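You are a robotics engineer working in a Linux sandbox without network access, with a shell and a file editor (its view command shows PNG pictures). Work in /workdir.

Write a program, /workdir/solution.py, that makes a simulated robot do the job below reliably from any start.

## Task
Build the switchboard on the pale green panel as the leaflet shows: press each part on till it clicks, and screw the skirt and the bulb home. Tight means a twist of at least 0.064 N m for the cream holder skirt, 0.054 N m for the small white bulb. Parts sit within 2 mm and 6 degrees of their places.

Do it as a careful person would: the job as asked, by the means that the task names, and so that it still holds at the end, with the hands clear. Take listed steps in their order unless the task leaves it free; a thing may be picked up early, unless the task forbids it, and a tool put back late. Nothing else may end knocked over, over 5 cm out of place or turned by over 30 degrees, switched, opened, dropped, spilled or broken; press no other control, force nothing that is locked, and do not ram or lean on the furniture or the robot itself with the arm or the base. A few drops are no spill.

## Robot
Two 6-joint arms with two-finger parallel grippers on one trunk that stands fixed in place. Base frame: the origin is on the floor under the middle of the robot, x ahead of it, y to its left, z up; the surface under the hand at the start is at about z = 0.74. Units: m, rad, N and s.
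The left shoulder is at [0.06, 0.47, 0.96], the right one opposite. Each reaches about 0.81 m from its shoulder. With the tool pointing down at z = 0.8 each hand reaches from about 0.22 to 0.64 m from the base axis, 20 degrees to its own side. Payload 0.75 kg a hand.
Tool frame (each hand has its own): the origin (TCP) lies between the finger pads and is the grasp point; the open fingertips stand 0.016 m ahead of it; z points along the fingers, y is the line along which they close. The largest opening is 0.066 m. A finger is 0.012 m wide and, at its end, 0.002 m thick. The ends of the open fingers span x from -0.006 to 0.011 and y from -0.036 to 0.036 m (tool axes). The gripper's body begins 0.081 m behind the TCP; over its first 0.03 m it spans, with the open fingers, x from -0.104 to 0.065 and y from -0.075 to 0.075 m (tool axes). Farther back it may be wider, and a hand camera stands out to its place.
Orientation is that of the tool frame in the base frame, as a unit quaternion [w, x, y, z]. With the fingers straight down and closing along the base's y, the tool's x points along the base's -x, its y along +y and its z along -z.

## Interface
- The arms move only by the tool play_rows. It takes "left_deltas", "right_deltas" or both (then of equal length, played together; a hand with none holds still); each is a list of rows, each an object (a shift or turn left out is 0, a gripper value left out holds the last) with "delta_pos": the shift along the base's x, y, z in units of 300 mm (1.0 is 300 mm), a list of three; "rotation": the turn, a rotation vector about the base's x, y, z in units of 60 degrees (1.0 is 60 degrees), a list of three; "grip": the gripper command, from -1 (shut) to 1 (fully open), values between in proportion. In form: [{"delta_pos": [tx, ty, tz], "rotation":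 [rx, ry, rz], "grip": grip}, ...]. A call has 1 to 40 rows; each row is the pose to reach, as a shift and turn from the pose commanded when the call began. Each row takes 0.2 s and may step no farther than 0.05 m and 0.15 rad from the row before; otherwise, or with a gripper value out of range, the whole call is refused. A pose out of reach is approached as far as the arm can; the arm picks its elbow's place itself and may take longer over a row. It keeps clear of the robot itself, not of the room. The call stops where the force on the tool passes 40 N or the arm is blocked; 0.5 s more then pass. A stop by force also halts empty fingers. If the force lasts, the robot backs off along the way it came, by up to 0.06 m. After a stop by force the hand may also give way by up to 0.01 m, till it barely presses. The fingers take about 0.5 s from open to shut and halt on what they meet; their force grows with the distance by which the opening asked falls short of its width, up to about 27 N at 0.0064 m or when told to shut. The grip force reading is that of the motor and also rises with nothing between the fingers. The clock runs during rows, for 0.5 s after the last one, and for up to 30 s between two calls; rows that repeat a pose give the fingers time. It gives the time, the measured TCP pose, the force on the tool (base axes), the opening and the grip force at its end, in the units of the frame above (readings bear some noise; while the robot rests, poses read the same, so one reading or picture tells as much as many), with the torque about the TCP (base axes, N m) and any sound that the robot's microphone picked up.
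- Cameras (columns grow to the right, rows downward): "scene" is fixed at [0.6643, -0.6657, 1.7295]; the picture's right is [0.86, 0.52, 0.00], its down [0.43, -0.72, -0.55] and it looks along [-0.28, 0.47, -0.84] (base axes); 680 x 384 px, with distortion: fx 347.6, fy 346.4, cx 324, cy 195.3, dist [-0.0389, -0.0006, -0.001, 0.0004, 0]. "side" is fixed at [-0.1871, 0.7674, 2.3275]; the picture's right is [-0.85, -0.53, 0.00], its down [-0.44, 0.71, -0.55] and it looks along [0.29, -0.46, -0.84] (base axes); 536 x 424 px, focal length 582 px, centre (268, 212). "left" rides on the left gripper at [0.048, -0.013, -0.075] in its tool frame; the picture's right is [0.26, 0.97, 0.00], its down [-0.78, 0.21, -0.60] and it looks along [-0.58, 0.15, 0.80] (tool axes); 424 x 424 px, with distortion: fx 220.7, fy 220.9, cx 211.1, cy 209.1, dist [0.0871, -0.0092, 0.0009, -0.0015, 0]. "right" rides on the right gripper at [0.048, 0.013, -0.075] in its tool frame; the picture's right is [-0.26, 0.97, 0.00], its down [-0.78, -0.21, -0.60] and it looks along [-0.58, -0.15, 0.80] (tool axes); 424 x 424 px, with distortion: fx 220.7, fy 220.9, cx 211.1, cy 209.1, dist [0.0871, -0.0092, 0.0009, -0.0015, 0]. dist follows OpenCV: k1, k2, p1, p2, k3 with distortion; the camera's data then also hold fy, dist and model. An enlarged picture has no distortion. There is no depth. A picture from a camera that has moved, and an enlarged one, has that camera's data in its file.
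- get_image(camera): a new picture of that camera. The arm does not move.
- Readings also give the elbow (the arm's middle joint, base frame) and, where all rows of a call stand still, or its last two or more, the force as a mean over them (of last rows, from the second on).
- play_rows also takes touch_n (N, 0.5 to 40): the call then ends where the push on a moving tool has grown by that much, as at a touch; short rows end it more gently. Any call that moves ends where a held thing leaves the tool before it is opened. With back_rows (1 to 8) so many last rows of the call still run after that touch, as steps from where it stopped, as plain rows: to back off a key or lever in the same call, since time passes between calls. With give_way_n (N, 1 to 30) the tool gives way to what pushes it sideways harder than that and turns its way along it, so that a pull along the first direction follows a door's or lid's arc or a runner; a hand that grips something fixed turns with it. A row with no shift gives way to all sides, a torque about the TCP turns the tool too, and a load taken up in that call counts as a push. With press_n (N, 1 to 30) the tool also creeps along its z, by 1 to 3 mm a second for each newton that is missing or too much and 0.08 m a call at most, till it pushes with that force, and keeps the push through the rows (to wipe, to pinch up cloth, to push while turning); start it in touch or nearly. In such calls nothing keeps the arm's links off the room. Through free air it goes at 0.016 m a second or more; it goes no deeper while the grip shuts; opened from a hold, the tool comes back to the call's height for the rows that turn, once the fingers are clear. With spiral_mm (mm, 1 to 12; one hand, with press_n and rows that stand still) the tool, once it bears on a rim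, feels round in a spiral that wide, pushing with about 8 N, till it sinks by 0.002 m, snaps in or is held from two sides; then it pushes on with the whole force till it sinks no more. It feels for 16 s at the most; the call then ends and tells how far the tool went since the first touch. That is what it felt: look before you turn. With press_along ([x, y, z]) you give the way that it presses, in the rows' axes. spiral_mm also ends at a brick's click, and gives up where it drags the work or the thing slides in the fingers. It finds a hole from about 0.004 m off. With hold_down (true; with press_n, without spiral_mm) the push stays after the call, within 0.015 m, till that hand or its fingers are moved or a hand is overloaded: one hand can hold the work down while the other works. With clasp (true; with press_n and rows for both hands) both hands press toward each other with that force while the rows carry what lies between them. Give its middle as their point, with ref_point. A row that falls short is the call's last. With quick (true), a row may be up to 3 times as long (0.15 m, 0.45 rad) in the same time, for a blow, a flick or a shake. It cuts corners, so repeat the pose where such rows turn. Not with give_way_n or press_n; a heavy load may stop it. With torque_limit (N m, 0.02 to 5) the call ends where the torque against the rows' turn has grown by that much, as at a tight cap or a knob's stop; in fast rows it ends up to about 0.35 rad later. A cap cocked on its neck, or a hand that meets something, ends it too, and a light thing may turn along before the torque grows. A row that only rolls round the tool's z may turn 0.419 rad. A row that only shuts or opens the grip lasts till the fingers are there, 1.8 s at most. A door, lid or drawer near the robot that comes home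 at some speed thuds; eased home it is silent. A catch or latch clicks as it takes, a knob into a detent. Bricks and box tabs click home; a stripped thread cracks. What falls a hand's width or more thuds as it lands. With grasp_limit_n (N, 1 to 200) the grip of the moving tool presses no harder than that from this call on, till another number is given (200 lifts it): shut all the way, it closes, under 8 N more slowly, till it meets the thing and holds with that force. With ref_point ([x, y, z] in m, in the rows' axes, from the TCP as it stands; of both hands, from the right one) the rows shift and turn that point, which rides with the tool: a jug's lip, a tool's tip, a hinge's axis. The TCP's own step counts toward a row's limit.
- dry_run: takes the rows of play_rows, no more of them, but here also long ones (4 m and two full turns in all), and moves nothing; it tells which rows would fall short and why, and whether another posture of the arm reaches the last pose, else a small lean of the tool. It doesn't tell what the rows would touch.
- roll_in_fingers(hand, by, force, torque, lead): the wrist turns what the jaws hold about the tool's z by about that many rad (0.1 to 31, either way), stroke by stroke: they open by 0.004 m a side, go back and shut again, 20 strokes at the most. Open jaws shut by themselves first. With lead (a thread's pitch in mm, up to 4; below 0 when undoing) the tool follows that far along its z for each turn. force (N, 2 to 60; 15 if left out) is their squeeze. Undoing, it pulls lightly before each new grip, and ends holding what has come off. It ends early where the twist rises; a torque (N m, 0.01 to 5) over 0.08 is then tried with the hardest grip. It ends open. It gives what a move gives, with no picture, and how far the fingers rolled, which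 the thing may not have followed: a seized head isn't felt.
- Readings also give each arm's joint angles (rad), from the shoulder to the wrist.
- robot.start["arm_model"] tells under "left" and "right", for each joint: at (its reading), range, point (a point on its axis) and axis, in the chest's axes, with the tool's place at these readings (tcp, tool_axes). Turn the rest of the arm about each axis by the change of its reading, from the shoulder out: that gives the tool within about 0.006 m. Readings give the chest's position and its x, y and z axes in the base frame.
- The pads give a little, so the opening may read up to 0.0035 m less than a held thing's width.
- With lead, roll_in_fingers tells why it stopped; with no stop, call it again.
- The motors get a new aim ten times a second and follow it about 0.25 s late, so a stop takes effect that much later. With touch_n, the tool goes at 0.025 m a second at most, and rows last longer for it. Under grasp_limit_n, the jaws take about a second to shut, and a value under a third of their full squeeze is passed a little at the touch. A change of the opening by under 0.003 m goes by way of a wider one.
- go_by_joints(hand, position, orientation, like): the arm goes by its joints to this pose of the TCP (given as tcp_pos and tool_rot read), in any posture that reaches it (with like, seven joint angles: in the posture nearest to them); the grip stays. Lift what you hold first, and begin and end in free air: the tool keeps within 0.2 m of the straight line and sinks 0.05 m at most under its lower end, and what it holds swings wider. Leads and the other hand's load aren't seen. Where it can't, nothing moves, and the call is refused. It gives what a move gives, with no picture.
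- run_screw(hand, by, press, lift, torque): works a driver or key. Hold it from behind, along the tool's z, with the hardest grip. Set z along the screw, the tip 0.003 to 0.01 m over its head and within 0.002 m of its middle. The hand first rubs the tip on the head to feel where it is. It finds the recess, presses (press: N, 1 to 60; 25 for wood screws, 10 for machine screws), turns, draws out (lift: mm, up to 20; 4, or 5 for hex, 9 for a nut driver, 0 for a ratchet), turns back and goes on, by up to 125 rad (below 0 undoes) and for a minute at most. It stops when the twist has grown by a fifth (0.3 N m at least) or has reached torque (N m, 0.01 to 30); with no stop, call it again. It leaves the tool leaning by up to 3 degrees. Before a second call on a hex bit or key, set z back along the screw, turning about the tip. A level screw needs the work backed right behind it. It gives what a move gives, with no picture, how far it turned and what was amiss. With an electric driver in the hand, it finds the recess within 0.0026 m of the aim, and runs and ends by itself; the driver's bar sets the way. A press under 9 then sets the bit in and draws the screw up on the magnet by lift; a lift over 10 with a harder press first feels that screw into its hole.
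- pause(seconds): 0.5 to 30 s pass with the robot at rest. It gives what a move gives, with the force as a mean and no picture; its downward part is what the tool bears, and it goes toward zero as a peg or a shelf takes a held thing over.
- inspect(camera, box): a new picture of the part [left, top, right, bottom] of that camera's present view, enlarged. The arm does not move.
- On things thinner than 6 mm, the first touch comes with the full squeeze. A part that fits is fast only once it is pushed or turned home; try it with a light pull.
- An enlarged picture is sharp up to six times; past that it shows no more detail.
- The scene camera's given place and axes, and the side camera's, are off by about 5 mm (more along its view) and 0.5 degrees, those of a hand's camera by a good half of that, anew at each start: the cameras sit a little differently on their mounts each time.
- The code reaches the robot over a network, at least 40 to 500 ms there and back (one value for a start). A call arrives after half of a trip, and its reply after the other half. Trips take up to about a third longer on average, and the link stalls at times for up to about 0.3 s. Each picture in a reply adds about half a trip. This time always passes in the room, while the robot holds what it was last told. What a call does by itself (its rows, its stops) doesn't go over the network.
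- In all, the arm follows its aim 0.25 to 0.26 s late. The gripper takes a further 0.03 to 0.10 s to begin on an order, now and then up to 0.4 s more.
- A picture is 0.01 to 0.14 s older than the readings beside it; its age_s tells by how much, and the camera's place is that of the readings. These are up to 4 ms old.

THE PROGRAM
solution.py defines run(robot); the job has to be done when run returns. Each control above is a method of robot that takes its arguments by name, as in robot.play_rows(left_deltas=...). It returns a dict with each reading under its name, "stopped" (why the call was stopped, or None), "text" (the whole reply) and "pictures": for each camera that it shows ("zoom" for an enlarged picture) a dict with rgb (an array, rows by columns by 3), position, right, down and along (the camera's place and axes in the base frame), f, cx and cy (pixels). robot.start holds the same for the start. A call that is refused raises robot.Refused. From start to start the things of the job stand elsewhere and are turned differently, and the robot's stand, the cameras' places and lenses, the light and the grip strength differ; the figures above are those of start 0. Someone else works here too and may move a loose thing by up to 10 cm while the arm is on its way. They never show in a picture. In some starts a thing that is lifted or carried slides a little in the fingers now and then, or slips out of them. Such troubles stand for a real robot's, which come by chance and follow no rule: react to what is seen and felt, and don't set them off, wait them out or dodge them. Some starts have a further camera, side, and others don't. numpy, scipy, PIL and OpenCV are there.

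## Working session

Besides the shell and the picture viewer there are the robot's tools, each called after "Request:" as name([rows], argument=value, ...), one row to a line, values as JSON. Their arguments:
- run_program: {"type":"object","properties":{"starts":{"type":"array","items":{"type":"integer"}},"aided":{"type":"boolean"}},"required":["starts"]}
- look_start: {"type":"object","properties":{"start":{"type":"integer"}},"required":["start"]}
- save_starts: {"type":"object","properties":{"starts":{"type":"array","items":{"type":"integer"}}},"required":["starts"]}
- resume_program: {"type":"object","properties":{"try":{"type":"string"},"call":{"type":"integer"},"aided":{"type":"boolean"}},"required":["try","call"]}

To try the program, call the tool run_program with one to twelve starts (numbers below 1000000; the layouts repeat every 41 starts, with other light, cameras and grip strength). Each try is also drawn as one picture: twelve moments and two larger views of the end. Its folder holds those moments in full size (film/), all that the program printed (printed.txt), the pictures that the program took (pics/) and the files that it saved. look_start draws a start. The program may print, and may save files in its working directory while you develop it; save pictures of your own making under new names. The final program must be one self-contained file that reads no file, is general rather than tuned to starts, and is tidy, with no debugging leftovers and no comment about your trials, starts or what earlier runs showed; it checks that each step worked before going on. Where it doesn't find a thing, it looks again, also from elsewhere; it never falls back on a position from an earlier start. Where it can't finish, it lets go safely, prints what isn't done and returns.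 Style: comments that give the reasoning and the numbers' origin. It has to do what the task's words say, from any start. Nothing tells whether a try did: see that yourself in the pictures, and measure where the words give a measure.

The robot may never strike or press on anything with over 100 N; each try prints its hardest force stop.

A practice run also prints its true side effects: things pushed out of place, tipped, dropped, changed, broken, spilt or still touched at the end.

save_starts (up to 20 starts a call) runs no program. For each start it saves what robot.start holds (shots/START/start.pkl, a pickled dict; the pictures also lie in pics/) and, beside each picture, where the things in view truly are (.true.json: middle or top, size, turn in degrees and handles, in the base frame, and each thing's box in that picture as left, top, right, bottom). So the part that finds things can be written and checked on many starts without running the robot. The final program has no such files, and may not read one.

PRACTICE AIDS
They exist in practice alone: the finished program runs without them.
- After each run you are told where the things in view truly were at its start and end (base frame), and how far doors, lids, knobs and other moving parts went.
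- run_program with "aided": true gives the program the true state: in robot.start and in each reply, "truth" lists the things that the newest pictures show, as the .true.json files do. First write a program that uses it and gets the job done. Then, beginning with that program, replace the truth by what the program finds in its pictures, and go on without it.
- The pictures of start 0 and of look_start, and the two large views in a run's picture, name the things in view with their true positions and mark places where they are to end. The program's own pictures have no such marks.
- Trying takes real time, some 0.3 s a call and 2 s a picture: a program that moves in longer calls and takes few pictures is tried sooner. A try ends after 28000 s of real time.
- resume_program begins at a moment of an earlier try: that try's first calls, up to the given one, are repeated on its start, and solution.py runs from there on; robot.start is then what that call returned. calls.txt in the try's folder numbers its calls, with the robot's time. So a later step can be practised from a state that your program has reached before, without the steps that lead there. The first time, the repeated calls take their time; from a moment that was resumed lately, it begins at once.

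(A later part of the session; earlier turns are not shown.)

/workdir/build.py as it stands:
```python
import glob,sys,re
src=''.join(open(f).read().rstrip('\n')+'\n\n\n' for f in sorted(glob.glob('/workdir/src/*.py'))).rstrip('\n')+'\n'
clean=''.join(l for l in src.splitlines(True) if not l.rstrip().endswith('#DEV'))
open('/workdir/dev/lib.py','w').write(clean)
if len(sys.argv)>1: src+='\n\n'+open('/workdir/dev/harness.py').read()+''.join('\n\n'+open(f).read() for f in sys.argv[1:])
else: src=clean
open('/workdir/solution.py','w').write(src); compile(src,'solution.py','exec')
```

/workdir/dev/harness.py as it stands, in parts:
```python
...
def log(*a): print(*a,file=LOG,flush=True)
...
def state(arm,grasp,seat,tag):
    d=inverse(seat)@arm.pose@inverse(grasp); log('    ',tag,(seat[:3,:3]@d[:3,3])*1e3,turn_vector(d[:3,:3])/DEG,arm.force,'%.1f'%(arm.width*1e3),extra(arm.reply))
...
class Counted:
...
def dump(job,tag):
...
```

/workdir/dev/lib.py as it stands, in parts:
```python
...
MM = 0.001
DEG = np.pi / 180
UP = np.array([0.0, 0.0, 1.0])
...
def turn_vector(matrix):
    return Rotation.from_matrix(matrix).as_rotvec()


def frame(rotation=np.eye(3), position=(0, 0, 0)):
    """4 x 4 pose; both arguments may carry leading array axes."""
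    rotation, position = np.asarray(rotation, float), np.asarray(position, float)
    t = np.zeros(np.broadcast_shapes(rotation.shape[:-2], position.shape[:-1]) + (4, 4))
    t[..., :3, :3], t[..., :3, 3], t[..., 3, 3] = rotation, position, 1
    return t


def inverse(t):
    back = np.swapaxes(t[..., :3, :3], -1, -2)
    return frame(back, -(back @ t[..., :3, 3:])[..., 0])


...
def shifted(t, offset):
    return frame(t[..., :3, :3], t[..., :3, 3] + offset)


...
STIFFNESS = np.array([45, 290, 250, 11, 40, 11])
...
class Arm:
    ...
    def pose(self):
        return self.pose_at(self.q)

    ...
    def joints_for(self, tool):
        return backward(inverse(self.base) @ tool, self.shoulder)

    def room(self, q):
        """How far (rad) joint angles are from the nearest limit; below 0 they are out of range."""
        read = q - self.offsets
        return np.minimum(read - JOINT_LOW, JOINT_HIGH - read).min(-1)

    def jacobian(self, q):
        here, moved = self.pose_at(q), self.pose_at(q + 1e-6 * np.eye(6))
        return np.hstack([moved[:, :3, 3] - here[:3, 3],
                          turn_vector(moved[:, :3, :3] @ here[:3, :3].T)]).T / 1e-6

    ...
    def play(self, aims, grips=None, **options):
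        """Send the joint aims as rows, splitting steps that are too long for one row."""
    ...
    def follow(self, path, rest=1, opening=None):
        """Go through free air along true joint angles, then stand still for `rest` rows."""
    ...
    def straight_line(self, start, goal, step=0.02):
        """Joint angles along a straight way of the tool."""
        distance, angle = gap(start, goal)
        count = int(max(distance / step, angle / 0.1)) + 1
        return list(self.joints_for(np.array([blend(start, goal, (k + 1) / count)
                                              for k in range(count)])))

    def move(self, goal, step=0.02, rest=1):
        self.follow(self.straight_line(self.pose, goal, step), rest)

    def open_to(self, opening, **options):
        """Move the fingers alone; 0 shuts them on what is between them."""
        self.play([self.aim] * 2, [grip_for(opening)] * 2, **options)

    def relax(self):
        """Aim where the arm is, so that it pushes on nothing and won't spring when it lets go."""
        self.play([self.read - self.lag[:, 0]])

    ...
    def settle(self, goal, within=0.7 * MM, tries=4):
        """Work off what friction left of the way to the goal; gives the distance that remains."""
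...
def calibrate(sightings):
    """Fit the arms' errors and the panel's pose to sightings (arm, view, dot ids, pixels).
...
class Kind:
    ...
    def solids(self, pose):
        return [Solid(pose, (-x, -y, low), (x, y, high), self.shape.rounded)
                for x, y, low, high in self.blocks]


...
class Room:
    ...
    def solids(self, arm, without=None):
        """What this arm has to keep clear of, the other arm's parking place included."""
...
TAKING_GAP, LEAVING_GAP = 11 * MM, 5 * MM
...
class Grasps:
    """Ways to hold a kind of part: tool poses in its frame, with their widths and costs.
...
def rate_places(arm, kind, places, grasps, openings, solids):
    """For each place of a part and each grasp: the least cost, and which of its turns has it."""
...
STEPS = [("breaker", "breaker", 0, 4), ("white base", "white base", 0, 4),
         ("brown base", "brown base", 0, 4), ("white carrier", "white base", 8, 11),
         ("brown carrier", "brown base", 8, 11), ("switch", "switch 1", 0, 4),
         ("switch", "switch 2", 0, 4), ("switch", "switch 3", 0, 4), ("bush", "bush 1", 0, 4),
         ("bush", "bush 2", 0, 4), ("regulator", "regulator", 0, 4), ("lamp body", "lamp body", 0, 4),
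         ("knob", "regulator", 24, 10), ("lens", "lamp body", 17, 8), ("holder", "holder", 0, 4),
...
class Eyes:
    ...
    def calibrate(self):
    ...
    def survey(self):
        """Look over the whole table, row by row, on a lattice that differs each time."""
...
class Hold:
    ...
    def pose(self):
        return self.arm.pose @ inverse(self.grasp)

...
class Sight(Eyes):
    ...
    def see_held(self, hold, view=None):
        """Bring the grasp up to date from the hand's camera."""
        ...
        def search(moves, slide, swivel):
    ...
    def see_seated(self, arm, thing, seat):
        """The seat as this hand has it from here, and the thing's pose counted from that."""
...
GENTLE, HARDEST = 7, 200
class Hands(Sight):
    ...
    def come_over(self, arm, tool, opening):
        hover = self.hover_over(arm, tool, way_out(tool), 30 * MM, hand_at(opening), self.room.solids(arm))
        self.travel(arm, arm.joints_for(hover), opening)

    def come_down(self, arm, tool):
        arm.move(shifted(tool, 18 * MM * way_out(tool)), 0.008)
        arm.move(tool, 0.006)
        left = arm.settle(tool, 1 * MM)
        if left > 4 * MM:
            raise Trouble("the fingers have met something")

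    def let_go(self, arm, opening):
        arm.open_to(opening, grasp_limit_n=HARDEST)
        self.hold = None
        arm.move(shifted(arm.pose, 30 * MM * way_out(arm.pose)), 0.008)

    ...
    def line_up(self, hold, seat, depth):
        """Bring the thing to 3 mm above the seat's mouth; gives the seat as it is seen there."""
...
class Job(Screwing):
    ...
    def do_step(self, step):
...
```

View /workdir/view/a.png

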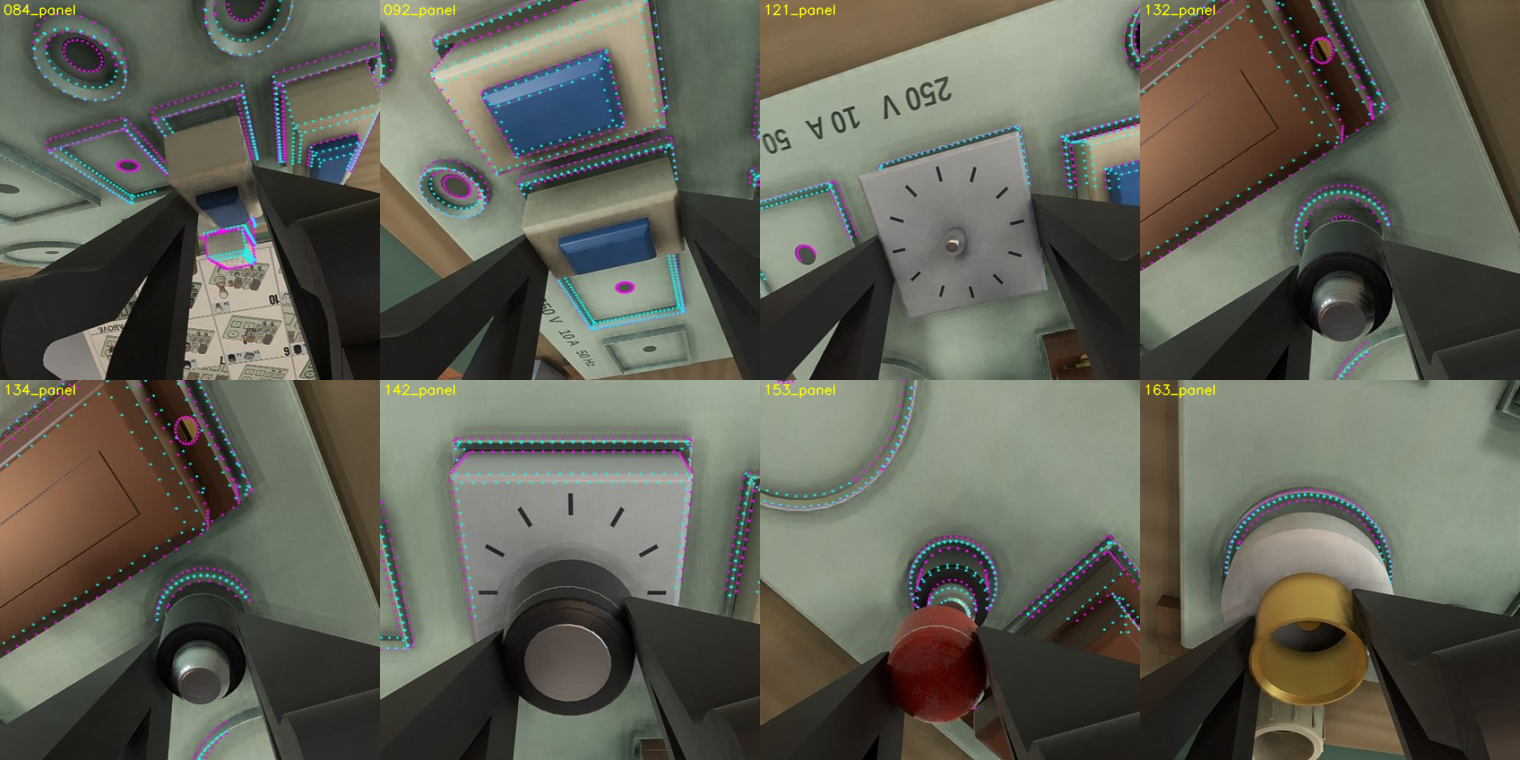

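```bash
cd /workdir; cat > dev/m_latch.py <<'E'
TIPS={'regulator':(20,23.6),'knob':(0,16.6),'outlet base':(0,20),'cover':(0,12),'lamp body':(0,25),'lens':(0,17),'brown base':(19.5,19),'brown carrier':(0,26),'holder':(42,14)}
class Exp(Job):
    def ramp(s,arm,seat,grasp,forces):
        slack,give=arm.aim,arm.jacobian(arm.q)[:3].T@-UP/STIFFNESS; n=arm.snaps
        for F in forces:
            if arm.snaps>n or arm.play([slack+F*give]): break
            state(arm,grasp,seat,'F%d'%F)
    def press_on(s,hold,seat,depth):
        arm,seat=hold.arm,s.line_up(hold,seat,depth); n=arm.snaps; tool=seat@hold.grasp; g=hold.grasp
        if VAR=='B': arm.open_to(0,grasp_limit_n=9); log('   soft',arm.squeeze)
        if VAR=='D':
            arm.follow(arm.straight_line(arm.pose,shifted(tool,-7*MM*UP),.003),0); state(arm,g,seat,'in')
            if arm.snaps==n: s.ramp(arm,seat,g,(4,8,12))
        else:
            arm.move(shifted(tool,(2.5 if VAR=='C' else 2)*MM*UP),.002,0); state(arm,g,seat,'in')
            if VAR!='C' and arm.snaps==n: s.ramp(arm,seat,g,range(2,26,2))
        if VAR=='C':
            arm.relax(); s.let_go(arm,hold.width+LEAVING_GAP); o,z=np.array(TIPS[hold.thing.name])*MM; hold.thing.pose=seat; s.see_seated(arm,hold.thing,seat)
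            R=tool[:3,:3]; T=frame(R,seat[:3,3]+z*UP-R@(np.array([2.5,0,16])*MM))
            arm.follow([arm.q],opening=o+.0005); arm.move(shifted(T,12*MM*UP),.008); arm.settle(shifted(T,12*MM*UP)); g=inverse(seat)@T
            arm.move(shifted(T,2*MM*UP),.002,0); state(arm,g,seat,'tips')
            if arm.snaps==n: s.ramp(arm,seat,g,range(2,26,2))
            hold.width=o-LEAVING_GAP
        else:
            try: s.see_held(hold)
            except Trouble: pass
        arm.relax(); state(arm,g,seat,'relaxed'); hold.thing.seated=True
    def mend(s):
        t=s.part; log('  balance',s.loose_catches)
        if t.name not in('knob','lens','holder','cover','brown carrier') or VAR in 'BD' and t.name!='holder': return True
        G=Grasps(t.kind); arm=s.active; op=G.widths+8*MM; c,k=rate_places(arm,t.kind,t.pose[None],G.poses,op,s.room.solids(arm,t)); j=(c[0]+G.costs).argmin(); g=t.kind.turns[k[0,j]]@G.poses[j]
        s.come_over(arm,t.pose@g,op[j]); seat,_=s.see_seated(arm,t,t.pose); s.come_down(arm,seat@g); arm.open_to(0,grasp_limit_n=GENTLE); arm.open_to(0,grasp_limit_n=HARDEST); log('  gripped',s.loose_catches)
        g=inverse(seat)@arm.pose
        if s.loose_catches<=0:
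            slack,give=arm.aim,arm.jacobian(arm.q)[3:].T@-UP/STIFFNESS; p=arm.pops
            for T in np.arange(.03,.6,.03):
                if arm.pops>p or arm.play([slack+T*give]): break
                log('     T %.2f'%T,arm.torque,turn_vector(arm.pose[:3,:3]@(seat@g)[:3,:3].T)/DEG)
        for h in (0,1,2,3,5,8):
            if s.loose_catches<=0: break
            if h: arm.follow([arm.joints_for(shifted(seat@g,h*MM*UP))]); state(arm,g,seat,'up%d'%h)
            arm.move(seat@g,.002,0); state(arm,g,seat,'back')
            if s.loose_catches>0: s.ramp(arm,seat,g,(4,8,12))
        arm.relax(); s.let_go(arm,op[j]); log('  balance after test',s.loose_catches); return True
def run(robot):
    global VAR
    VAR={'3':'A','6':'B','12':'C','16':'D'}[os.getcwd().split('start')[-1]]; robot=Counted(robot); log('variant',VAR)
    try:
        job=Exp(robot); job.calibrate(); dump(job,'cal'); job.survey()
        for k in (14,10,12,15,17,11,13,2,4):
            dump(job,'%02d'%k); log('=====',STEPS[k]); job.do_step(STEPS[k])
        dump(job,'end')
    except Exception as e: log(traceback.format_exc()); print('FAILED',repr(e)[:100])
    log('cpu %.0f real %.0f'%(time.process_time(),time.time()-ST['t0']))
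E
python3 build.py dev/m_latch.py
```

```text
(no output)
```

Request:
run_program(starts=[3,6,12,16])

```text
start 3: the program ran to its end; ended at 860 s after 620 calls; force stops 0; side effects: none; picture: runs/017_start3/film.png
truly, at the start (base frame, m): black circuit breaker middle [0.511, 0.171, 0.77], turned -57.0 degrees; white fuse base middle [0.377, 0.355, 0.749], turned -21.0 degrees; white fuse carrier middle [0.492, 0.277, 0.762], turned 60.0 degrees; brown fuse base middle [0.435, 0.242, 0.758], turned -178.0 degrees; brown fuse carrier middle [0.483, 0.361, 0.753], turned -82.0 degrees; cream light switch middle [0.3, -0.181, 0.757], turned -93.0 degrees; cream light switch middle [0.356, 0.177, 0.761], turned 113.0 degrees; cream light switch middle [0.623, 0.034, 0.757], turned -107.0 degrees; rubber cable bush middle [0.515, 0.062, 0.757], turned 116.0 degrees; rubber cable bush middle [0.518, -0.276, 0.757], turned -12.0 degrees; pilot lamp body middle [0.651, 0.161, 0.752], turned 104.0 degrees; red lamp lens middle [0.287, 0.009, 0.748], turned 125.0 degrees; grey fan regulator middle [0.617, -0.341, 0.763], turned -21.0 degrees; black regulator knob middle [0.457, -0.384, 0.757], turned 118.0 degrees; outlet contact base middle [0.341, -0.481, 0.759], turned 89.0 degrees; white outlet cover middle [0.307, -0.232, 0.753], turned 89.0 degrees
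truly, at the end (base frame, m): black circuit breaker middle [0.511, 0.171, 0.77], turned -57.0 degrees; white fuse base middle [0.377, 0.355, 0.749], turned -21.0 degrees; white fuse carrier middle [0.492, 0.277, 0.762], turned 60.0 degrees; brown fuse base middle [0.487, -0.118, 0.773], turned -91.0 degrees; brown fuse carrier middle [0.487, -0.118, 0.785], turned -92.0 degrees; cream light switch middle [0.298, -0.181, 0.757], turned -91.0 degrees; cream light switch middle [0.356, 0.177, 0.761], turned 113.0 degrees; cream light switch middle [0.624, 0.035, 0.757], turned -105.0 degrees; rubber cable bush middle [0.515, 0.062, 0.757], turned 116.0 degrees; rubber cable bush middle [0.517, -0.276, 0.757], turned -12.0 degrees; pilot lamp body middle [0.494, -0.153, 0.776], turned -114.0 degrees; red lamp lens middle [0.494, -0.153, 0.789], turned 139.0 degrees; grey fan regulator middle [0.403, -0.15, 0.78], turned 180.0 degrees; black regulator knob middle [0.403, -0.15, 0.795], turned 81.0 degrees; outlet contact base middle [0.403, -0.219, 0.773], turned 90.0 degrees; white outlet cover middle [0.403, -0.219, 0.782], turned 90.0 degrees

start 6: the program ran to its end; ended at 761 s after 470 calls; force stops 1, the hardest at 40 N; side effects: none; picture: runs/017_start6/film.png
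truly, at the start (base frame, m): black circuit breaker middle [0.615, 0.344, 0.768], turned -24.0 degrees; white fuse base middle [0.509, 0.358, 0.758], turned -168.0 degrees; white fuse carrier middle [0.616, 0.188, 0.753], turned -174.0 degrees; brown fuse base middle [0.511, 0.487, 0.749], turned 128.0 degrees; brown fuse carrier middle [0.416, 0.524, 0.753], turned -24.0 degrees; cream light switch middle [0.624, 0.069, 0.752], turned -170.0 degrees; cream light switch middle [0.383, 0.273, 0.761], turned -54.0 degrees; cream light switch middle [0.3, 0.25, 0.757], turned -62.0 degrees; rubber cable bush middle [0.491, 0.18, 0.757], turned -45.0 degrees; rubber cable bush middle [0.323, -0.097, 0.757], turned 157.0 degrees; pilot lamp body middle [0.319, 0.387, 0.761], turned 129.0 degrees; red lamp lens middle [0.279, 0.426, 0.748], turned 75.0 degrees; grey fan regulator middle [0.366, -0.421, 0.761], turned -104.0 degrees; black regulator knob middle [0.277, 0.015, 0.748], turned 21.0 degrees; outlet contact base middle [0.304, -0.278, 0.756], turned 0.0 degrees; white outlet cover middle [0.41, -0.162, 0.755], turned 30.0 degrees
truly, at the end (base frame, m): black circuit breaker middle [0.616, 0.344, 0.768], turned -22.0 degrees; white fuse base middle [0.509, 0.358, 0.758], turned -168.0 degrees; white fuse carrier middle [0.616, 0.188, 0.753], turned -174.0 degrees; brown fuse base middle [0.487, 0.034, 0.773], turned -91.0 degrees; brown fuse carrier middle [0.487, 0.034, 0.786], turned 90.0 degrees; cream light switch middle [0.624, 0.069, 0.752], turned -170.0 degrees; cream light switch middle [0.383, 0.273, 0.761], turned -54.0 degrees; cream light switch middle [0.299, 0.25, 0.757], turned -62.0 degrees; rubber cable bush middle [0.491, 0.18, 0.757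], turned -45.0 degrees; rubber cable bush middle [0.323, -0.097, 0.757], turned 157.0 degrees; pilot lamp body middle [0.494, -0.002, 0.777], turned -85.0 degrees; red lamp lens middle [0.494, -0.002, 0.79], turned -127.0 degrees; grey fan regulator middle [0.404, 0.001, 0.78], turned 90.0 degrees; black regulator knob middle [0.404, 0.001, 0.795], turned -136.0 degrees; outlet contact base middle [0.404, -0.068, 0.773], turned 90.0 degrees; white outlet cover middle [0.404, -0.068, 0.782], turned -90.0 degrees

start 12: the program ran to its end; ended at 4560 s after 2419 calls; force stops 0; side effects: none; picture: runs/017_start12/film.png
truly, at the start (base frame, m): black circuit breaker middle [0.359, 0.265, 0.77], turned -49.0 degrees; white fuse base middle [0.425, 0.444, 0.749], turned 120.0 degrees; white fuse carrier middle [0.287, 0.177, 0.753], turned -177.0 degrees; brown fuse base middle [0.337, 0.46, 0.749], turned -169.0 degrees; brown fuse carrier middle [0.541, 0.176, 0.762], turned -61.0 degrees; cream light switch middle [0.69, 0.303, 0.752], turned -172.0 degrees; cream light switch middle [0.621, 0.266, 0.757], turned -123.0 degrees; cream light switch middle [0.344, 0.329, 0.761], turned 83.0 degrees; rubber cable bush middle [0.283, 0.111, 0.748], turned 159.0 degrees; rubber cable bush middle [0.476, 0.202, 0.757], turned 40.0 degrees; pilot lamp body middle [0.632, 0.443, 0.752], turned 107.0 degrees; red lamp lens middle [0.562, 0.394, 0.757], turned -178.0 degrees; grey fan regulator middle [0.389, -0.286, 0.766], turned -87.0 degrees; black regulator knob middle [0.33, -0.291, 0.757], turned -70.0 degrees; outlet contact base middle [0.438, -0.509, 0.75], turned 82.0 degrees; white outlet cover middle [0.403, -0.437, 0.755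], turned -2.0 degrees
truly, at the end (base frame, m): black circuit breaker middle [0.359, 0.265, 0.77], turned -49.0 degrees; white fuse base middle [0.425, 0.444, 0.749], turned 120.0 degrees; white fuse carrier middle [0.287, 0.177, 0.753], turned -177.0 degrees; brown fuse base middle [0.337, 0.46, 0.749], turned -169.0 degrees; brown fuse carrier middle [0.541, 0.176, 0.762], turned -61.0 degrees; cream light switch middle [0.69, 0.303, 0.752], turned -172.0 degrees; cream light switch middle [0.622, 0.266, 0.757], turned -123.0 degrees; cream light switch middle [0.344, 0.329, 0.761], turned 83.0 degrees; rubber cable bush middle [0.283, 0.111, 0.748], turned 159.0 degrees; rubber cable bush middle [0.476, 0.202, 0.757], turned 40.0 degrees; pilot lamp body middle [0.632, 0.443, 0.752], turned 107.0 degrees; red lamp lens middle [0.562, 0.394, 0.757], turned -178.0 degrees; grey fan regulator middle [0.405, -0.05, 0.78], turned -90.0 degrees; black regulator knob middle [0.409, -0.044, 0.8], turned -56.0 degrees; outlet contact base middle [0.438, -0.509, 0.75], turned 82.0 degrees; white outlet cover middle [0.403, -0.437, 0.755], turned -2.0 degrees
FAILED Trouble(Trouble('the knob is not to be found'))

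start 16: the program ran to its end; ended at 640 s after 372 calls; force stops 0; side effects: none; picture: runs/017_start16/film.png
truly, at the start (base frame, m): black circuit breaker middle [0.581, 0.083, 0.77], turned 140.0 degrees; white fuse base middle [0.685, 0.33, 0.749], turned -169.0 degrees; white fuse carrier middle [0.339, 0.287, 0.762], turned 121.0 degrees; brown fuse base middle [0.476, 0.459, 0.749], turned -153.0 degrees; brown fuse carrier middle [0.574, 0.352, 0.762], turned 41.0 degrees; cream light switch middle [0.293, 0.205, 0.752], turned 9.0 degrees; cream light switch middle [0.461, 0.358, 0.761], turned 36.0 degrees; cream light switch middle [0.355, 0.414, 0.757], turned 0.0 degrees; rubber cable bush middle [0.496, 0.184, 0.757], turned 51.0 degrees; rubber cable bush middle [0.564, 0.303, 0.757], turned -83.0 degrees; pilot lamp body middle [0.528, 0.336, 0.761], turned 109.0 degrees; red lamp lens middle [0.386, 0.361, 0.757], turned 44.0 degrees; grey fan regulator middle [0.597, -0.288, 0.766], turned 147.0 degrees; black regulator knob middle [0.306, -0.383, 0.753], turned -5.0 degrees; outlet contact base middle [0.412, -0.47, 0.755], turned 25.0 degrees; white outlet cover middle [0.529, -0.417, 0.755], turned 36.0 degrees
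truly, at the end (base frame, m): black circuit breaker middle [0.581, 0.083, 0.77], turned 140.0 degrees; white fuse base middle [0.685, 0.33, 0.749], turned -169.0 degrees; white fuse carrier middle [0.339, 0.287, 0.762], turned 121.0 degrees; brown fuse base middle [0.489, -0.017, 0.773], turned -91.0 degrees; brown fuse carrier middle [0.489, -0.017, 0.784], turned -91.0 degrees; cream light switch middle [0.293, 0.205, 0.752], turned 9.0 degrees; cream light switch middle [0.461, 0.358, 0.761], turned 36.0 degrees; cream light switch middle [0.355, 0.415, 0.757], turned 0.0 degrees; rubber cable bush middle [0.496, 0.184, 0.757], turned 51.0 degrees; rubber cable bush middle [0.564, 0.303, 0.757], turned -83.0 degrees; pilot lamp body middle [0.496, -0.052, 0.776], turned 178.0 degrees; red lamp lens middle [0.496, -0.052, 0.789], turned -178.0 degrees; grey fan regulator middle [0.405, -0.05, 0.78], turned -180.0 degrees; black regulator knob middle [0.405, -0.05, 0.795], turned -53.0 degrees; outlet contact base middle [0.405, -0.119, 0.773], turned -90.0 degrees; white outlet cover middle [0.405, -0.119, 0.782], turned 89.0 degrees
```

```bash
cd /workdir; for s in 3 6 12 16; do tail -1 runs/017_start$s/log.txt; stat -c '%y' runs/017_start$s/state_cal.pkl runs/017_start$s/log.txt | cut -c12-19 | tr '\n' ' '; done; echo;  grep -v -E "_see|_lying|_panel|plan |place:|== state|  at |down" runs/017_start3/log.txt | cut -c1-120 | sed 's/  */ /g' | grep -v -E "^ ?[0-9]+_held" | head -150
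```

```text
cpu 64 real 1067
18:50:48 19:06:54 cpu 49 real 916
18:51:11 19:04:23 cpu 652 real 3862
18:50:59 19:53:29 cpu 39 real 773
18:51:02 19:01:57 
variant A
cal 22 [ 0.41 -0.02 0.76] [ 0. 0. -0.53] 0.2007336462207964
leaflet 0.94 [255.22 -90.04 -18.51]
 001_survey holder 0 q0.70 (372 -329); breaker 2 q0.48 (511 168); cover 10 q0.51 (303 -233); regulator 15 q0.64 (613 
===== ('holder', 'holder', 0, 4)
 mouth [-0.33 0.79 7.42] [-0. 0.08 0.13] [-10.7 -7.4 1.7] 30.1 []
 in [-0.39 0.94 4.01] [0.01 0.07 0.11] [4.5 2.7 8.3] 30.1 []
 F2 [0.33 1.34 3.12] [ 0.09 0.42 -0.01] [ 7. 4.4 11.7] 30.2 []
 F4 [0.33 1.24 3.12] [ 0.1 0.42 -0.01] [ 1.7 3.2 10.9] 30.1 []
 F6 [0.42 1.31 2.94] [-0.01 0.48 -0.17] [ 8.5 6.3 12.8] 30.1 []
 F8 [0.42 1.21 2.84] [-0.01 0.47 -0.33] [ 7.9 5.8 14.6] 30.1 []
 F10 [0.51 1.3 2.34] [ 0.06 0.56 -0.43] [ 6.3 3.8 13.8] 30.2 []
 F12 [0.41 1.3 2.23] [ 0.06 0.56 -0.44] [15.3 8.7 15.7] 30.2 []
 F14 [0.41 1.2 2.13] [ 0.06 0.56 -0.44] [ 8.1 5.7 17.1] 30.2 []
 F16 [0.31 1. 2.13] [ 0.06 0.56 -0.44] [ 0.9 -0.3 15.4] 30.2 []
 F18 [0.23 0.82 2.11] [ 0.16 0.5 -0.44] [10.3 6.1 20. ] 30.2 []
 F20 [0.18 0.81 1.93] [ 0.12 0.66 -0.45] [ 7.1 3.5 20.5] 30.2 []
 F22 [0.08 0.62 1.82] [ 0.12 0.66 -0.45] [17.3 12.1 22.7] 30.2 []
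 F24 [-0.02 0.52 1.72] [ 0.13 0.66 -0.3 ] [15.2 9.6 24.4] 30.2 []
 relaxed [-0.12 0.53 2.13] [ 0.13 0.66 -0.29] [11. 6.3 2.1] 30.2 []
 012_seated share 0.79 [-3.1 -1.36 3.62] [-3.08 5.06 0.06]
 balance 1
 014_seated share 0.74 [-3.37 -1.8 3.36] [-3.24 5.16 0.11]
 !! call 148 mend>open_to ['heard: pop']
 gripped 1
 back [0.1 0.1 0. ] [0. 0. 0.] [4.6 2.9 0.1] 30.0 []
 F4 [-0. 0.09 -0.2 ] [-0. 0. -0.1] [-4.3 -4.2 1.9] 30.0 []
 F8 [-0.01 -0. -0.2 ] [-0. 0. -0.1] [6.6 2.8 5.2] 30.0 []
 !! call 153 mend>ramp ['heard: snap']
 F12 [ 0.66 -0.09 -0.44] [-0.03 -0.25 -0.12] [14.3 8.6 10.4] 30.0 ['heard: snap']
 balance after test 0
===== ('regulator', 'regulator', 0, 4)
 wide 0.49 -> 0.49
 mouth [-0.12 0.02 6.92] [-0.14 0.22 -0.13] [ 9.2 7.7 -6.1] 44.9 []
 in [-0.02 0.41 2.55] [-0.01 0.32 -0.07] [0.8 1.3 4.7] 44.9 []
 !! call 180 press_on>ramp ['heard: snap']
 F2 [-0.1 -0.08 0.56] [-0.05 0.1 -0.21] [-0.7 1.7 7.5] 44.9 ['heard: snap']
 relaxed [-0.11 -0.08 0.66] [-0.05 0.1 -0.21] [8.8 7.7 0.1] 44.9 []
 025_seated share 0.66 [-0.3 0.94 0.08] [ 0.03 -0.17 0.1 ]
 balance 0
===== ('knob', 'regulator', 24, 10)
 mouth [ 0.01 0.58 12.28] [ 0.14 -0.01 -0.01] [11.6 12.6 -7.2] 23.2 []
 !! call 208 press_on>move ['heard: snap']
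 in [-0.94 -1.53 2.27] [-0.04 0.29 -0.09] [-2.1 -1.9 7.2] 23.2 ['heard: snap']
 relaxed [-1.08 -1.63 2.1 ] [0.01 0.39 0.02] [-3.3 -2.1 -3.4] 23.2 []
 036_seated share 0.67 [-0.61 -0.39 0.74] [-1.17 1. 0.01]
 balance 0
 038_seated share 0.64 [-0.32 0.74 1.45] [1.4 1.36 0. ]
 gripped 0
 T 0.03 [ 0.39 -0.3 -0.01] [-0. -0. 0.]
 T 0.06 [ 0.4 -0.29 0.01] [-0.1 0.05 0. ]
 T 0.09 [ 0.2 -0.4 0.1] [ 0.21 0.17 -0.25]
 T 0.12 [ 0.19 -0.37 0.09] [ 0.1 0.21 -0.25]
 T 0.15 [-0.36 0.28 0.07] [ 0.25 0.27 -0.5 ]
 T 0.18 [ 0.18 -0.38 0.04] [ 0.4 0.33 -0.76]
 T 0.21 [-0.05 0.22 -0.04] [ 0.39 0.34 -1.23]
 T 0.24 [ 0.35 -0.3 0.08] [ 0.39 0.34 -1.37]
 T 0.27 [ 0.38 -0.25 0.03] [ 0.44 0.45 -1.48]
 T 0.30 [-0.12 -0.13 0.03] [ 0.64 0.61 -1.83]
 T 0.33 [-0.2 0.35 0. ] [ 0.53 0.67 -2.3 ]
 T 0.36 [-0.17 0.32 -0.05] [ 0.58 0.51 -2.31]
 T 0.39 [ 0.28 -0.28 0.08] [ 0.47 0.56 -2.56]
 T 0.42 [-0.06 -0.18 0.05] [ 0.72 0.84 -2.95]
 T 0.45 [-0.11 -0.14 0.01] [ 0.88 0.89 -2.95]
 !! call 235 mend ['heard: pop']
 T 0.48 [ 0.29 -0.29 0.03] [ 0.77 0.94 -3.16]
 back [-0.13 -0.15 -0.19] [ 0.3 0.38 -0.39] [-2.4 -3.8 3.8] 22.7 []
 F4 [-0.14 -0.06 -0.35] [ 0.2 0.16 -0.15] [-3.9 -4.7 5.9] 22.7 []
 F8 [-0.14 -0.06 -0.45] [ 0.21 0.16 -0. ] [-1.8 -1.3 10.8] 22.7 []
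 F12 [-0.09 -0.11 -0.6 ] [ 0. -0.01 0.21] [ 3.6 2.3 12.2] 22.7 []
 up1 [-0.13 -0.06 2.08] [-0.15 -0.06 0.12] [ 9.5 9.7 -6.8] 22.7 []
 back [-0.3 -0.39 0.04] [ 0.22 -0.36 0.19] [-2.8 -3. 5.3] 22.7 []
 F4 [-0.58 -0.48 -0.33] [ 0.16 -0.21 0.08] [1.2 1.1 7.6] 22.7 []
 F8 [-0.3 -0.69 -0.46] [ 0.21 -0.36 0.07] [-1.5 -1.4 10.6] 22.7 []
 F12 [-0.48 -0.77 -0.43] [ 0.16 -0.21 0.08] [ 7.2 7.5 15.8] 22.7 []
 up2 [-0.47 -0.74 0.67] [-0.05 -0.11 0.1 ] [-7.2 -8. 2.5] 22.7 []
 back [-0.37 -0.64 0.67] [-0.05 -0.11 0.1 ] [-7.2 -9.3 2.9] 22.7 []
 F4 [-0.35 -0.62 0.47] [-0.26 -0.02 0.11] [-9.8 -9.8 4.8] 22.7 []
 F8 [-0.51 -0.71 -0.3 ] [-0.32 0.13 0.11] [-0.9 -2.6 8.3] 22.7 []
 F12 [-0.51 -0.72 -0.4 ] [-0.31 0.13 0.22] [-3.3 -3.5 9.8] 22.7 []
 up3 [-0.57 -0.97 2.71] [-0.3 0.14 0.24] [ 3.4 3.5 -9.5] 22.7 []
 back [-0.24 -0.7 0.77] [ 0.06 -0.16 0.21] [-3.9 -3.8 4.3] 22.7 []
 F4 [-0.33 -0.8 0.37] [ 0.06 -0.16 0.2 ] [4.5 3.1 8.5] 22.7 []
 F8 [-0.31 -0.72 -0.63] [ 0.05 -0.16 0.19] [ 6.4 6.6 12. ] 22.7 []
 F12 [-0.31 -0.72 -0.73] [ 0.05 -0.16 0.19] [-0.1 -0.9 12.8] 22.7 []
 up5 [-0.62 0.39 7.02] [0.03 0.02 0.27] [ 2.5 3.2 -8.1] 22.7 []
 back [-0.02 0.02 1.18] [-0.14 -0.06 0.48] [1.4 1.2 4.7] 22.7 []
 F4 [-0.3 -0.1 0.27] [-0.15 -0.07 0.47] [-2.5 -1. 5.7] 22.7 []
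 F8 [-0.29 -0.22 -0.8 ] [ 0.01 -0.01 0.46] [ 6.9 7.9 13.7] 22.7 []
 F12 [-0.29 -0.22 -0.9 ] [ 0.01 -0.01 0.46] [ 9.5 9.3 16.5] 22.7 []
 up8 [-0.28 -0.51 7.84] [-0.01 -0.35 0.25] [ 1.5 1.6 -8.7] 22.7 []
 back [0.73 0.28 1.45] [ 0.12 -0.31 0.21] [-2.4 -0.5 4.7] 22.7 []
 F4 [ 0.19 0.07 -0.43] [ 0.06 -0.16 0.31] [-6.9 -8.3 8. ] 22.7 []
 F8 [ 0.29 0.07 -0.53] [ 0.06 -0.16 0.31] [ 4.4 4.4 11. ] 22.7 []
 F12 [ 0.34 0.02 -0.6 ] [ 0.11 -0.06 0.31] [-1.2 -2.5 13.5] 22.7 []
 balance after test 1
 UNBALANCED 1
===== ('outlet base', 'outlet base', 0, 4)
 mouth [ 0.11 -1.04 6.51] [ 0.07 0.14 -0.18] [13.3 10. -6.9] 42.9 []
 in [0.56 0.34 1.91] [ 0.01 -0.22 -0.22] [-2.9 -1.7 5.1] 42.9 []
 F2 [0.14 0.03 1.24] [ 0.14 -0.11 -0.11] [-0.1 -0.6 4.7] 42.9 []
 F4 [ 0.14 -0.07 1.04] [ 0.13 -0.11 -0.11] [-6.3 -3.1 5. ] 42.9 []
 !! call 296 press_on>ramp ['heard: snap']
 F6 [-0.11 0.09 0.05] [ 0.02 0.01 -0.11] [1.9 3. 7.6] 42.9 ['heard: snap']
 relaxed [-0.01 -0.01 0.05] [ 0.02 0. -0.11] [ 2.5 3.2 -0.8] 42.9 []
 051_seated share 0.66 [-0.58 0.41 0.89] [ 0.37 0.17 -0.35]
 balance 0
===== ('cover', 'outlet base', 13, 7)
 mouth [-0.18 0.04 9.97] [ 0.07 0.41 -0.04] [11.5 9.3 -5.5] 43.0 []
 !! call 320 press_on>move ['heard: snap, pop']
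 in [0.04 0.04 1.47] [ 0.13 0.16 -0.23] [1.9 1.3 7.5] 43.0 ['heard: snap, pop']
 relaxed [0.14 0.04 1.47] [ 0.13 0.16 -0.23] [0.9 0.9 3. ] 43.0 []
 062_seated share 0.73 [-0.25 0.45 0.47] [ 0.31 -0.17 0.03]
 balance 1
 064_seated share 0.71 [ 0.04 -0.37 1.31] [-0.07 0.28 0.01]
 !! call 333 mend>open_to ['heard: snap']
 gripped 0
 T 0.03 [ 0.13 -0.28 0.08] [0.01 0.16 0.01]
 T 0.06 [-0.44 0.28 0.15] [ 0.18 0.16 -0.08]
 T 0.09 [-0.41 0.3 0.13] [ 0.17 -0. -0.09]
 T 0.12 [-0.44 0.41 0.18] [ 0.17 -0. -0.09]
 T 0.15 [-0.43 0.42 0.19] [ 0.17 -0. -0.09]
 T 0.18 [ 0.13 -0.39 0.41] [ 0.17 -0. -0.09]
 T 0.21 [ 0.12 -0.45 0.44] [ 0.18 0.16 -0.08]
 T 0.24 [-0.25 -0.57 0.42] [ 0.43 0.24 -0.15]
 T 0.27 [-0.28 -0.5 0.38] [ 0.52 0.32 -0.23]
 T 0.30 [-0.37 0.12 0.39] [ 0.43 0.24 -0.4 ]
 T 0.33 [ 0.17 -0.52 0.61] [ 0.52 0.32 -0.4 ]
 T 0.36 [ 0.17 -0.58 0.6 ] [ 0.52 0.32 -0.4 ]
 T 0.39 [ 0.02 -0.93 0.73] [ 0.53 0.49 -0.55]
 T 0.42 [ 0.01 -0.9 0.74] [ 0.52 0.49 -0.55]
 T 0.45 [ 0.04 -0.84 0.75] [ 0.52 0.49 -0.55]
 T 0.48 [-0.59 0.09 0.84] [ 0.52 0.49 -0.71]
 T 0.51 [-0.59 0.18 0.8 ] [ 0.6 0.4 -0.72]
 T 0.54 [-0.02 -0.65 1.01] [ 0.76 0.4 -0.72]
 T 0.57 [-0.06 -0.55 1. ] [ 0.76 0.4 -0.72]
 balance after test 0
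===== ('lamp body', 'lamp body', 0, 4)
 mouth [-0.54 0.68 5.57] [-0.19 0.23 -0.07] [-17.4 -13. 1.9] 16.4 []
 in [-0.26 0.73 2.02] [ 0.02 -0.02 -0.12] [3.5 2.5 5.2] 16.4 []
 !! call 409 press_on>ramp ['heard: snap']
 F2 [-0.56 0.26 0.1 ] [-0.1 -0.02 -0.14] [5.2 3.9 4. ] 16.4 ['heard: snap']
 relaxed [-0.61 0.18 -0.06] [-0.09 0.09 -0.02] [-3.9 -3.6 -1.7] 16.4 []
 084_seated share 0.73 [-0.44 0.25 0.03] [-0.01 0.26 0.01]
 balance 0
===== ('lens', 'lamp body', 17, 8)
 mouth [-0.19 -0.38 11.04] [-0.04 -0.16 0.21] [-1.4 -2.4 -8.6] 17.1 []
 in [-1.02 -0.63 3.82] [-0.06 -0.18 0.27] [1.7 1.9 5.8] 17.1 []
 F2 [-0.32 -0.06 2.09] [ 0.3 -0.38 0.11] [3.3 1.7 5.5] 17.1 []
 !! call 442 press_on>ramp ['heard: pop']
```

```bash
cd /workdir; cat > dev/lg.py <<'E'
import sys,re,glob
pat=sys.argv[2] if len(sys.argv)>2 else '.'; 
for f in sorted(glob.glob('/workdir/runs/%s/log.txt'%sys.argv[1])):
    print('##',f.split('/')[-2])
    for l in open(f):
        if re.search(pat,l):
            l=re.sub(r' +',' ',l.strip()).replace('[ ','[').replace(' ]',']').replace(' []','').replace("heard: ","").replace("; the commanded pose is now the measured one","").replace('call ','')
            l=re.sub(r'(\d\.\d)\d+',r'\1',l) if 'share' not in l and 'stroke' not in l else l
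            print(l[:170])
E
python3 dev/lg.py 017_start3 '=====|!!|balance|TROUB| in |relaxed|seated' | tail -22;  python3 dev/lg.py 017_start6 '=====|!!|balance|TROUB| in |relaxed|soft| T ' | cut -c1-110; python3 dev/lg.py 017_start16 '=====|!!|balance|TROUB| in |relaxed| T '| cut -c1-110
```

```text
balance 1
097_seated share 0.75 [-0.39 0.08 -1.14] [0.64 0.37 0.01]
!! 456 mend>open_to ['snap']
balance after test 0
===== ('brown base', 'brown base', 0, 4)
plan left total 9.1 take 0.0 pinch [0. 0. 11.7] lean in part 0 0.0 w 27
plan right total 1.7 take 0.0 pinch [0. 0. 17.] lean in part 0 0.0 w 54
in [2.2 -0.9 5.8] [0.0 -0.3 0.1] [-8. -7.9 3.9] 52.8
!! 531 press_on>ramp ['snap']
relaxed [0.9 -2.0 0.3] [-0.1 -0.2 -0.1] [13.9 13.4 1.1] 52.8
113_seated share 0.72 [-0.15 -0.12 0.3] [0.71 -0.04 -0.36]
balance 0
===== ('brown carrier', 'brown base', 8, 11)
plan left total 7.5 take 0.0 pinch [0. 0. 15.5] lean in part 0 0.0 w 23
plan right total 0.5 take 0.0 pinch [0. 0. 22.] lean in part 0 0.0 w 23
in [1.2 0.1 6.9] [0.2 -0.3 -0.1] [-15.3 -14.4 6.2] 21.6
!! 585 press_on>ramp ['snap']
relaxed [0.2 0.1 0.9] [0.1 -0.2 -0.1] [11. 10. 0.8] 21.6
129_seated share 0.78 [-0.07 0.42 1.48] [-0.04 -0.56 -0.08]
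balance 0
131_seated share 0.71 [-0.01 0.26 2.12] [-0.81 -0.83 -0.02]
balance after test 0
## 017_start6
===== ('holder', 'holder', 0, 4)
plan right total 0.2 take 0.1 pinch [0. 0. 22.5] lean in part 15 -1.0 w 31
soft 11.2
in [0.1 1.7 3.7] [0.3 -0.4 0.1] [2.7 3.7 5.4] 30.6
!! 125 press_on>ramp ['snap']
relaxed [-1.3 0.2 0.0] [0.5 0.0 -0.1] [-4.3 -3. -1.1] 30.6
balance 0
T 0.0 [-0.3 0.1 0.0] [0. 0. 0.]
T 0.0 [-0.3 0.1 0.0] [0. 0. 0.]
T 0.0 [-0.3 0.1 0.0] [0.0 -0.1 -0.]
T 0.1 [-0.2 0.1 0.1] [0.0 -0.1 -0.1]
T 0.1 [-0.1 0.2 0.1] [0.0 -0.1 -0.1]
T 0.1 [-0.2 -0.3 0.1] [0.0 -0.1 -0.2]
T 0.2 [-0.2 -0.3 0.2] [0.1 -0.0 -0.2]
T 0.2 [-0.2 -0.4 0.1] [0.1 0.0 -0.3]
T 0.2 [-0.2 -0.5 0.1] [0.1 0.0 -0.3]
T 0.3 [-0.2 -0.3 0.1] [0.1 0.1 -0.7]
T 0.3 [-0.2 -0.3 0.1] [0.2 0.2 -0.6]
T 0.3 [-0.2 -0.4 0.1] [0.2 0.2 -1.0]
T 0.3 [-0.2 -0.4 0.1] [0.2 0.2 -1.1]
T 0.4 [-0.2 -0.4 0.1] [0.3 0.3 -1.4]
T 0.4 [-0.2 -0.4 0.1] [0.3 0.3 -1.5]
T 0.4 [-0.1 -0.7 0.1] [0.6 0.5 -1.8]
T 0.5 [-0.2 -0.4 0.1] [0.7 0.6 -1.9]
T 0.5 [-0.2 -0.5 0.1] [0.6 0.6 -2.1]
T 0.5 [-0.1 -0.5 0.1] [0.7 0.6 -2.2]
balance after test 0
===== ('regulator', 'regulator', 0, 4)
plan right total 1.2 take 0.0 pinch [0. 0. 20.] lean in part 15 -1.0 w 46
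soft 11.6
in [-0.6 -0.4 3.3] [0.0 0.4 0.0] [-4.9 -4.1 7.2] 45.3
!! 195 press_on>ramp ['snap']
relaxed [-1.3 -0.6 1.7] [0.2 0.2 0.2] [-10.4 -12.6 -2.5] 45.5
balance 0
===== ('knob', 'regulator', 24, 10)
plan right total 0.7 take 0.0 pinch [0. 0. 12.] lean in part 8 -1.0 w 24
soft 11.2
in [-1.7 -1.1 2.6] [0.3 0.6 -0.0] [-11.9 -14.8 7.8] 23.6
!! 229 press_on>ramp ['snap, pop']
relaxed [-1.8 -0.6 1.5] [-0.0 0.5 0.2] [-11.5 -14. -1.2] 23.2
balance 1
===== ('outlet base', 'outlet base', 0, 4)
plan right total 4.6 take 1.9 pinch [0. 0. 11.] lean in part 8 1.0 w 44
plan right total 2.0 take 0.0 pinch [0. 0. 11.] lean in part 0 0.0 w 44
soft 11.3
in [-0.8 -0.5 2.5] [-0.0 0.3 0.0] [-12.4 -12.6 4.7] 43.3
!! 284 press_on>ramp ['snap']
relaxed [-0.3 0.0 0.5] [-0.1 -0.0 0.1] [11.6 14. 0.3] 43.5
balance 0
===== ('cover', 'outlet base', 13, 7)
plan right total 0.8 take 0.4 pinch [0. 0. 8.5] lean in part 0 0.0 w 44
soft 11.2
in [0.0 0.5 3.6] [0.0 0.0 -0.2] [2.3 2.7 6.2] 43.5
!! 313 press_on>ramp ['snap, pop']
relaxed [-0.9 -1.2 -0.6] [0.2 -0.1 -0.2] [-5.3 -6.6 -1.] 43.5
balance 1
===== ('lamp body', 'lamp body', 0, 4)
plan left total 1.7 take 0.2 pinch [0. 0. 14.5] lean in part 23 1.0 w 18
soft 11.4
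in [1.7 -0.4 4.6] [0.1 0.5 0.1] [5.5 -4.9 5.1] 16.8
relaxed [-5.6 2.2 -2.7] [1.1 -1.6 0.9] [5.8 -6.7 0.1] 16.9
balance 1
===== ('lens', 'lamp body', 17, 8)
plan left total 1.5 take 0.4 pinch [0. 0. 11.] lean in part 23 1.0 w 18
soft 11.8
in [-0.9 -0.5 2.2] [-0.0 -0.0 -0.2] [1.9 -3.6 5.6] 17.5
!! 388 press_on>ramp ['snap']
relaxed [-1.6 -0.1 0.2] [0.1 -0.2 0.0] [1.5 -1. 0.2] 17.5
balance 0
===== ('brown base', 'brown base', 0, 4)
plan left total 2.3 take 0.3 pinch [0. 0. 17.] lean in part 23 1.0 w 54
soft 11.4
in [-0.6 -0.4 2.3] [-0. 0.0 -0.1] [-8.6 6.2 5.2] 53.3
!! 422 press_on>ramp ['snap']
relaxed [-0.9 0.2 -0.1] [0.6 -0.2 -0.3] [-13.8 11.3 -1.] 53.7
balance 0
===== ('brown carrier', 'brown base', 8, 11)
plan left total 1.2 take 0.3 pinch [0. 0. 22.] lean in part 23 1.0 w 23
soft 11.7
in [-0.3 -0.2 6.9] [-0.1 0.0 -0.1] [-12.8 13.2 8.7] 22.5
!! 465 press_on>ramp ['stopped in row 1 (left hand): the force on the tool passed its limit at 40 N (the readi
relaxed [-7.6 -0.6 -4.4] [2.0 -3.4 1.3] [-4.5 5.5 -0.6] 22.4
balance 1
## 017_start16
===== ('holder', 'holder', 0, 4)
plan right total 0.1 take 0.0 pinch [0. 0. 22.5] lean in part 8 -1.0 w 31
!! 121 press_on ['snap']
in [0.7 -0.3 -0.0] [-0.2 -0.2 -0.1] [-4.3 -3.7 12.2] 29.8 ['snap']
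relaxed [0.7 -0.2 -0.0] [-0.1 -0.2 -0.2] [-7.3 -6.6 2.] 29.8
balance 0
T 0.0 [0.2 -0.2 0.0] [0. -0. -0.]
T 0.0 [-0.1 -0.7 0.0] [-0.0 0.1 0.]
T 0.0 [-0.1 -0.7 0.0] [-0.0 0.1 -0.1]
T 0.1 [-0.1 -0.7 0.0] [-0.0 0.1 -0.1]
T 0.1 [-0.1 -0.7 0.1] [-0.0 0.1 -0.1]
T 0.1 [-0.1 -0.7 0.1] [0.0 0.1 -0.1]
T 0.2 [-0.1 -0.7 0.1] [0.0 0.1 -0.1]
T 0.2 [-0.1 -0.7 0.2] [0.0 0.2 -0.3]
T 0.2 [-0.1 -0.7 0.1] [0.0 0.2 -0.3]
T 0.3 [-0.1 -0.6 0.2] [0.0 0.2 -0.6]
T 0.3 [-0.1 -0.7 0.2] [0.1 0.3 -0.6]
T 0.3 [-0.6 -0.0 0.2] [0.3 0.2 -1.1]
T 0.3 [-0.1 -0.7 0.2] [0.3 0.3 -1.3]
T 0.4 [-0.1 -0.7 0.2] [0.3 0.3 -1.3]
T 0.4 [-0.1 -0.7 0.1] [0.4 0.6 -1.6]
T 0.4 [-0.2 -0.6 0.2] [0.5 0.6 -1.9]
T 0.5 [-0.1 -0.7 0.2] [0.5 0.6 -1.9]
T 0.5 [-0.7 -0.1 0.2] [0.6 0.6 -2.3]
T 0.5 [-0.7 -0.1 0.2] [0.7 0.5 -2.5]
balance after test 0
===== ('regulator', 'regulator', 0, 4)
plan right total 1.0 take 0.0 pinch [0. 0. 13.2] lean in part 8 1.0 w 46
!! 179 press_on ['snap']
in [0.8 0.3 0.9] [0.0 0.1 -0.1] [2. 2. 14.2] 45.1 ['snap']
relaxed [0.7 0.4 0.9] [0.0 0.1 -0.1] [-2.9 -2.4 -0.6] 45.1
balance 0
===== ('knob', 'regulator', 24, 10)
plan right total 1.4 take 0.2 pinch [0. 0. 12.] lean in part 30 1.0 w 24
!! 203 press_on ['snap, pop']
in [-0.7 0.5 -1.3] [-0.2 0.1 -0.] [-0.4 -2.8 10.4] 23.8 ['snap, pop']
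relaxed [-1.2 0.4 -0.9] [-0.4 0.3 -0.] [-12.5 -10.5 0.7] 23.7
balance 1
===== ('outlet base', 'outlet base', 0, 4)
plan right total 2.1 take 0.1 pinch [0. 0. 11.] lean in part 0 0.0 w 44
!! 229 press_on ['snap']
in [1.4 -0.8 1.0] [-0.1 0.3 -0.1] [-4. -5. 15.8] 42.8 ['snap']
relaxed [1.4 -0.8 1.1] [-0.1 0.3 -0.1] [-7. -7.5 -1.6] 42.8
balance 0
===== ('cover', 'outlet base', 13, 7)
plan right total 0.5 take 0.1 pinch [0. 0. 8.5] lean in part 0 0.0 w 44
!! 255 press_on ['snap, pop']
in [2.7 0.0 0.1] [-0.2 0.4 -0.2] [-4.7 -7.1 13.] 43.6 ['snap, pop']
relaxed [2.8 0.0 0.1] [-0.2 0.4 -0.2] [-2.8 -3.9 1.2] 43.6
balance 1
===== ('lamp body', 'lamp body', 0, 4)
plan left total 2.8 take 0.7 pinch [0. 0. 14.5] lean in part 38 -1.0 w 18
!! 282 press_on ['snap']
in [1.2 -0.7 -0.2] [-0.0 -0.3 0.1] [-17.6 20.8 11.7] 16.8 ['snap']
relaxed [1.2 -0.8 -0.2] [-0.1 -0.2 0.2] [-6.2 7.5 3.4] 16.8
balance 0
===== ('lens', 'lamp body', 17, 8)
plan left total 2.3 take 1.0 pinch [0. 0. 11.] lean in part 38 1.0 w 18
in [0.1 -1.4 -1.8] [-0.0 0.1 -0.0] [-15.2 17.6 6.9] 16.8
!! 309 press_on>ramp ['snap']
relaxed [0.0 -1.2 -2.5] [-0.4 -0.0 0.0] [-0.7 0.6 -2.6] 16.8
balance 0
===== ('brown base', 'brown base', 0, 4)
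plan left total 3.2 take 0.6 pinch [0. 0. 17.] lean in part 38 1.0 w 54
in [0.9 -1.6 1.3] [-0.6 -0.3 -0.1] [-17.2 16.2 12.3] 52.8
!! 337 press_on>ramp ['snap']
relaxed [0.3 -1.1 0.4] [-0.2 -0.4 -0.2] [-8.6 6.5 0.2] 52.8
balance 0
===== ('brown carrier', 'brown base', 8, 11)
plan left total 3.3 take 1.0 pinch [0. 0. 22.] lean in part 38 1.0 w 44
in [1.3 -1.3 6.9] [-0.4 -0.4 -0.4] [-16.4 17. 16.5] 42.9
!! 367 press_on>ramp ['snap']
relaxed [0.8 -1.3 0.4] [-0.0 -0.8 -0.6] [6.7 -4.2 2.6] 42.9
balance 0
```

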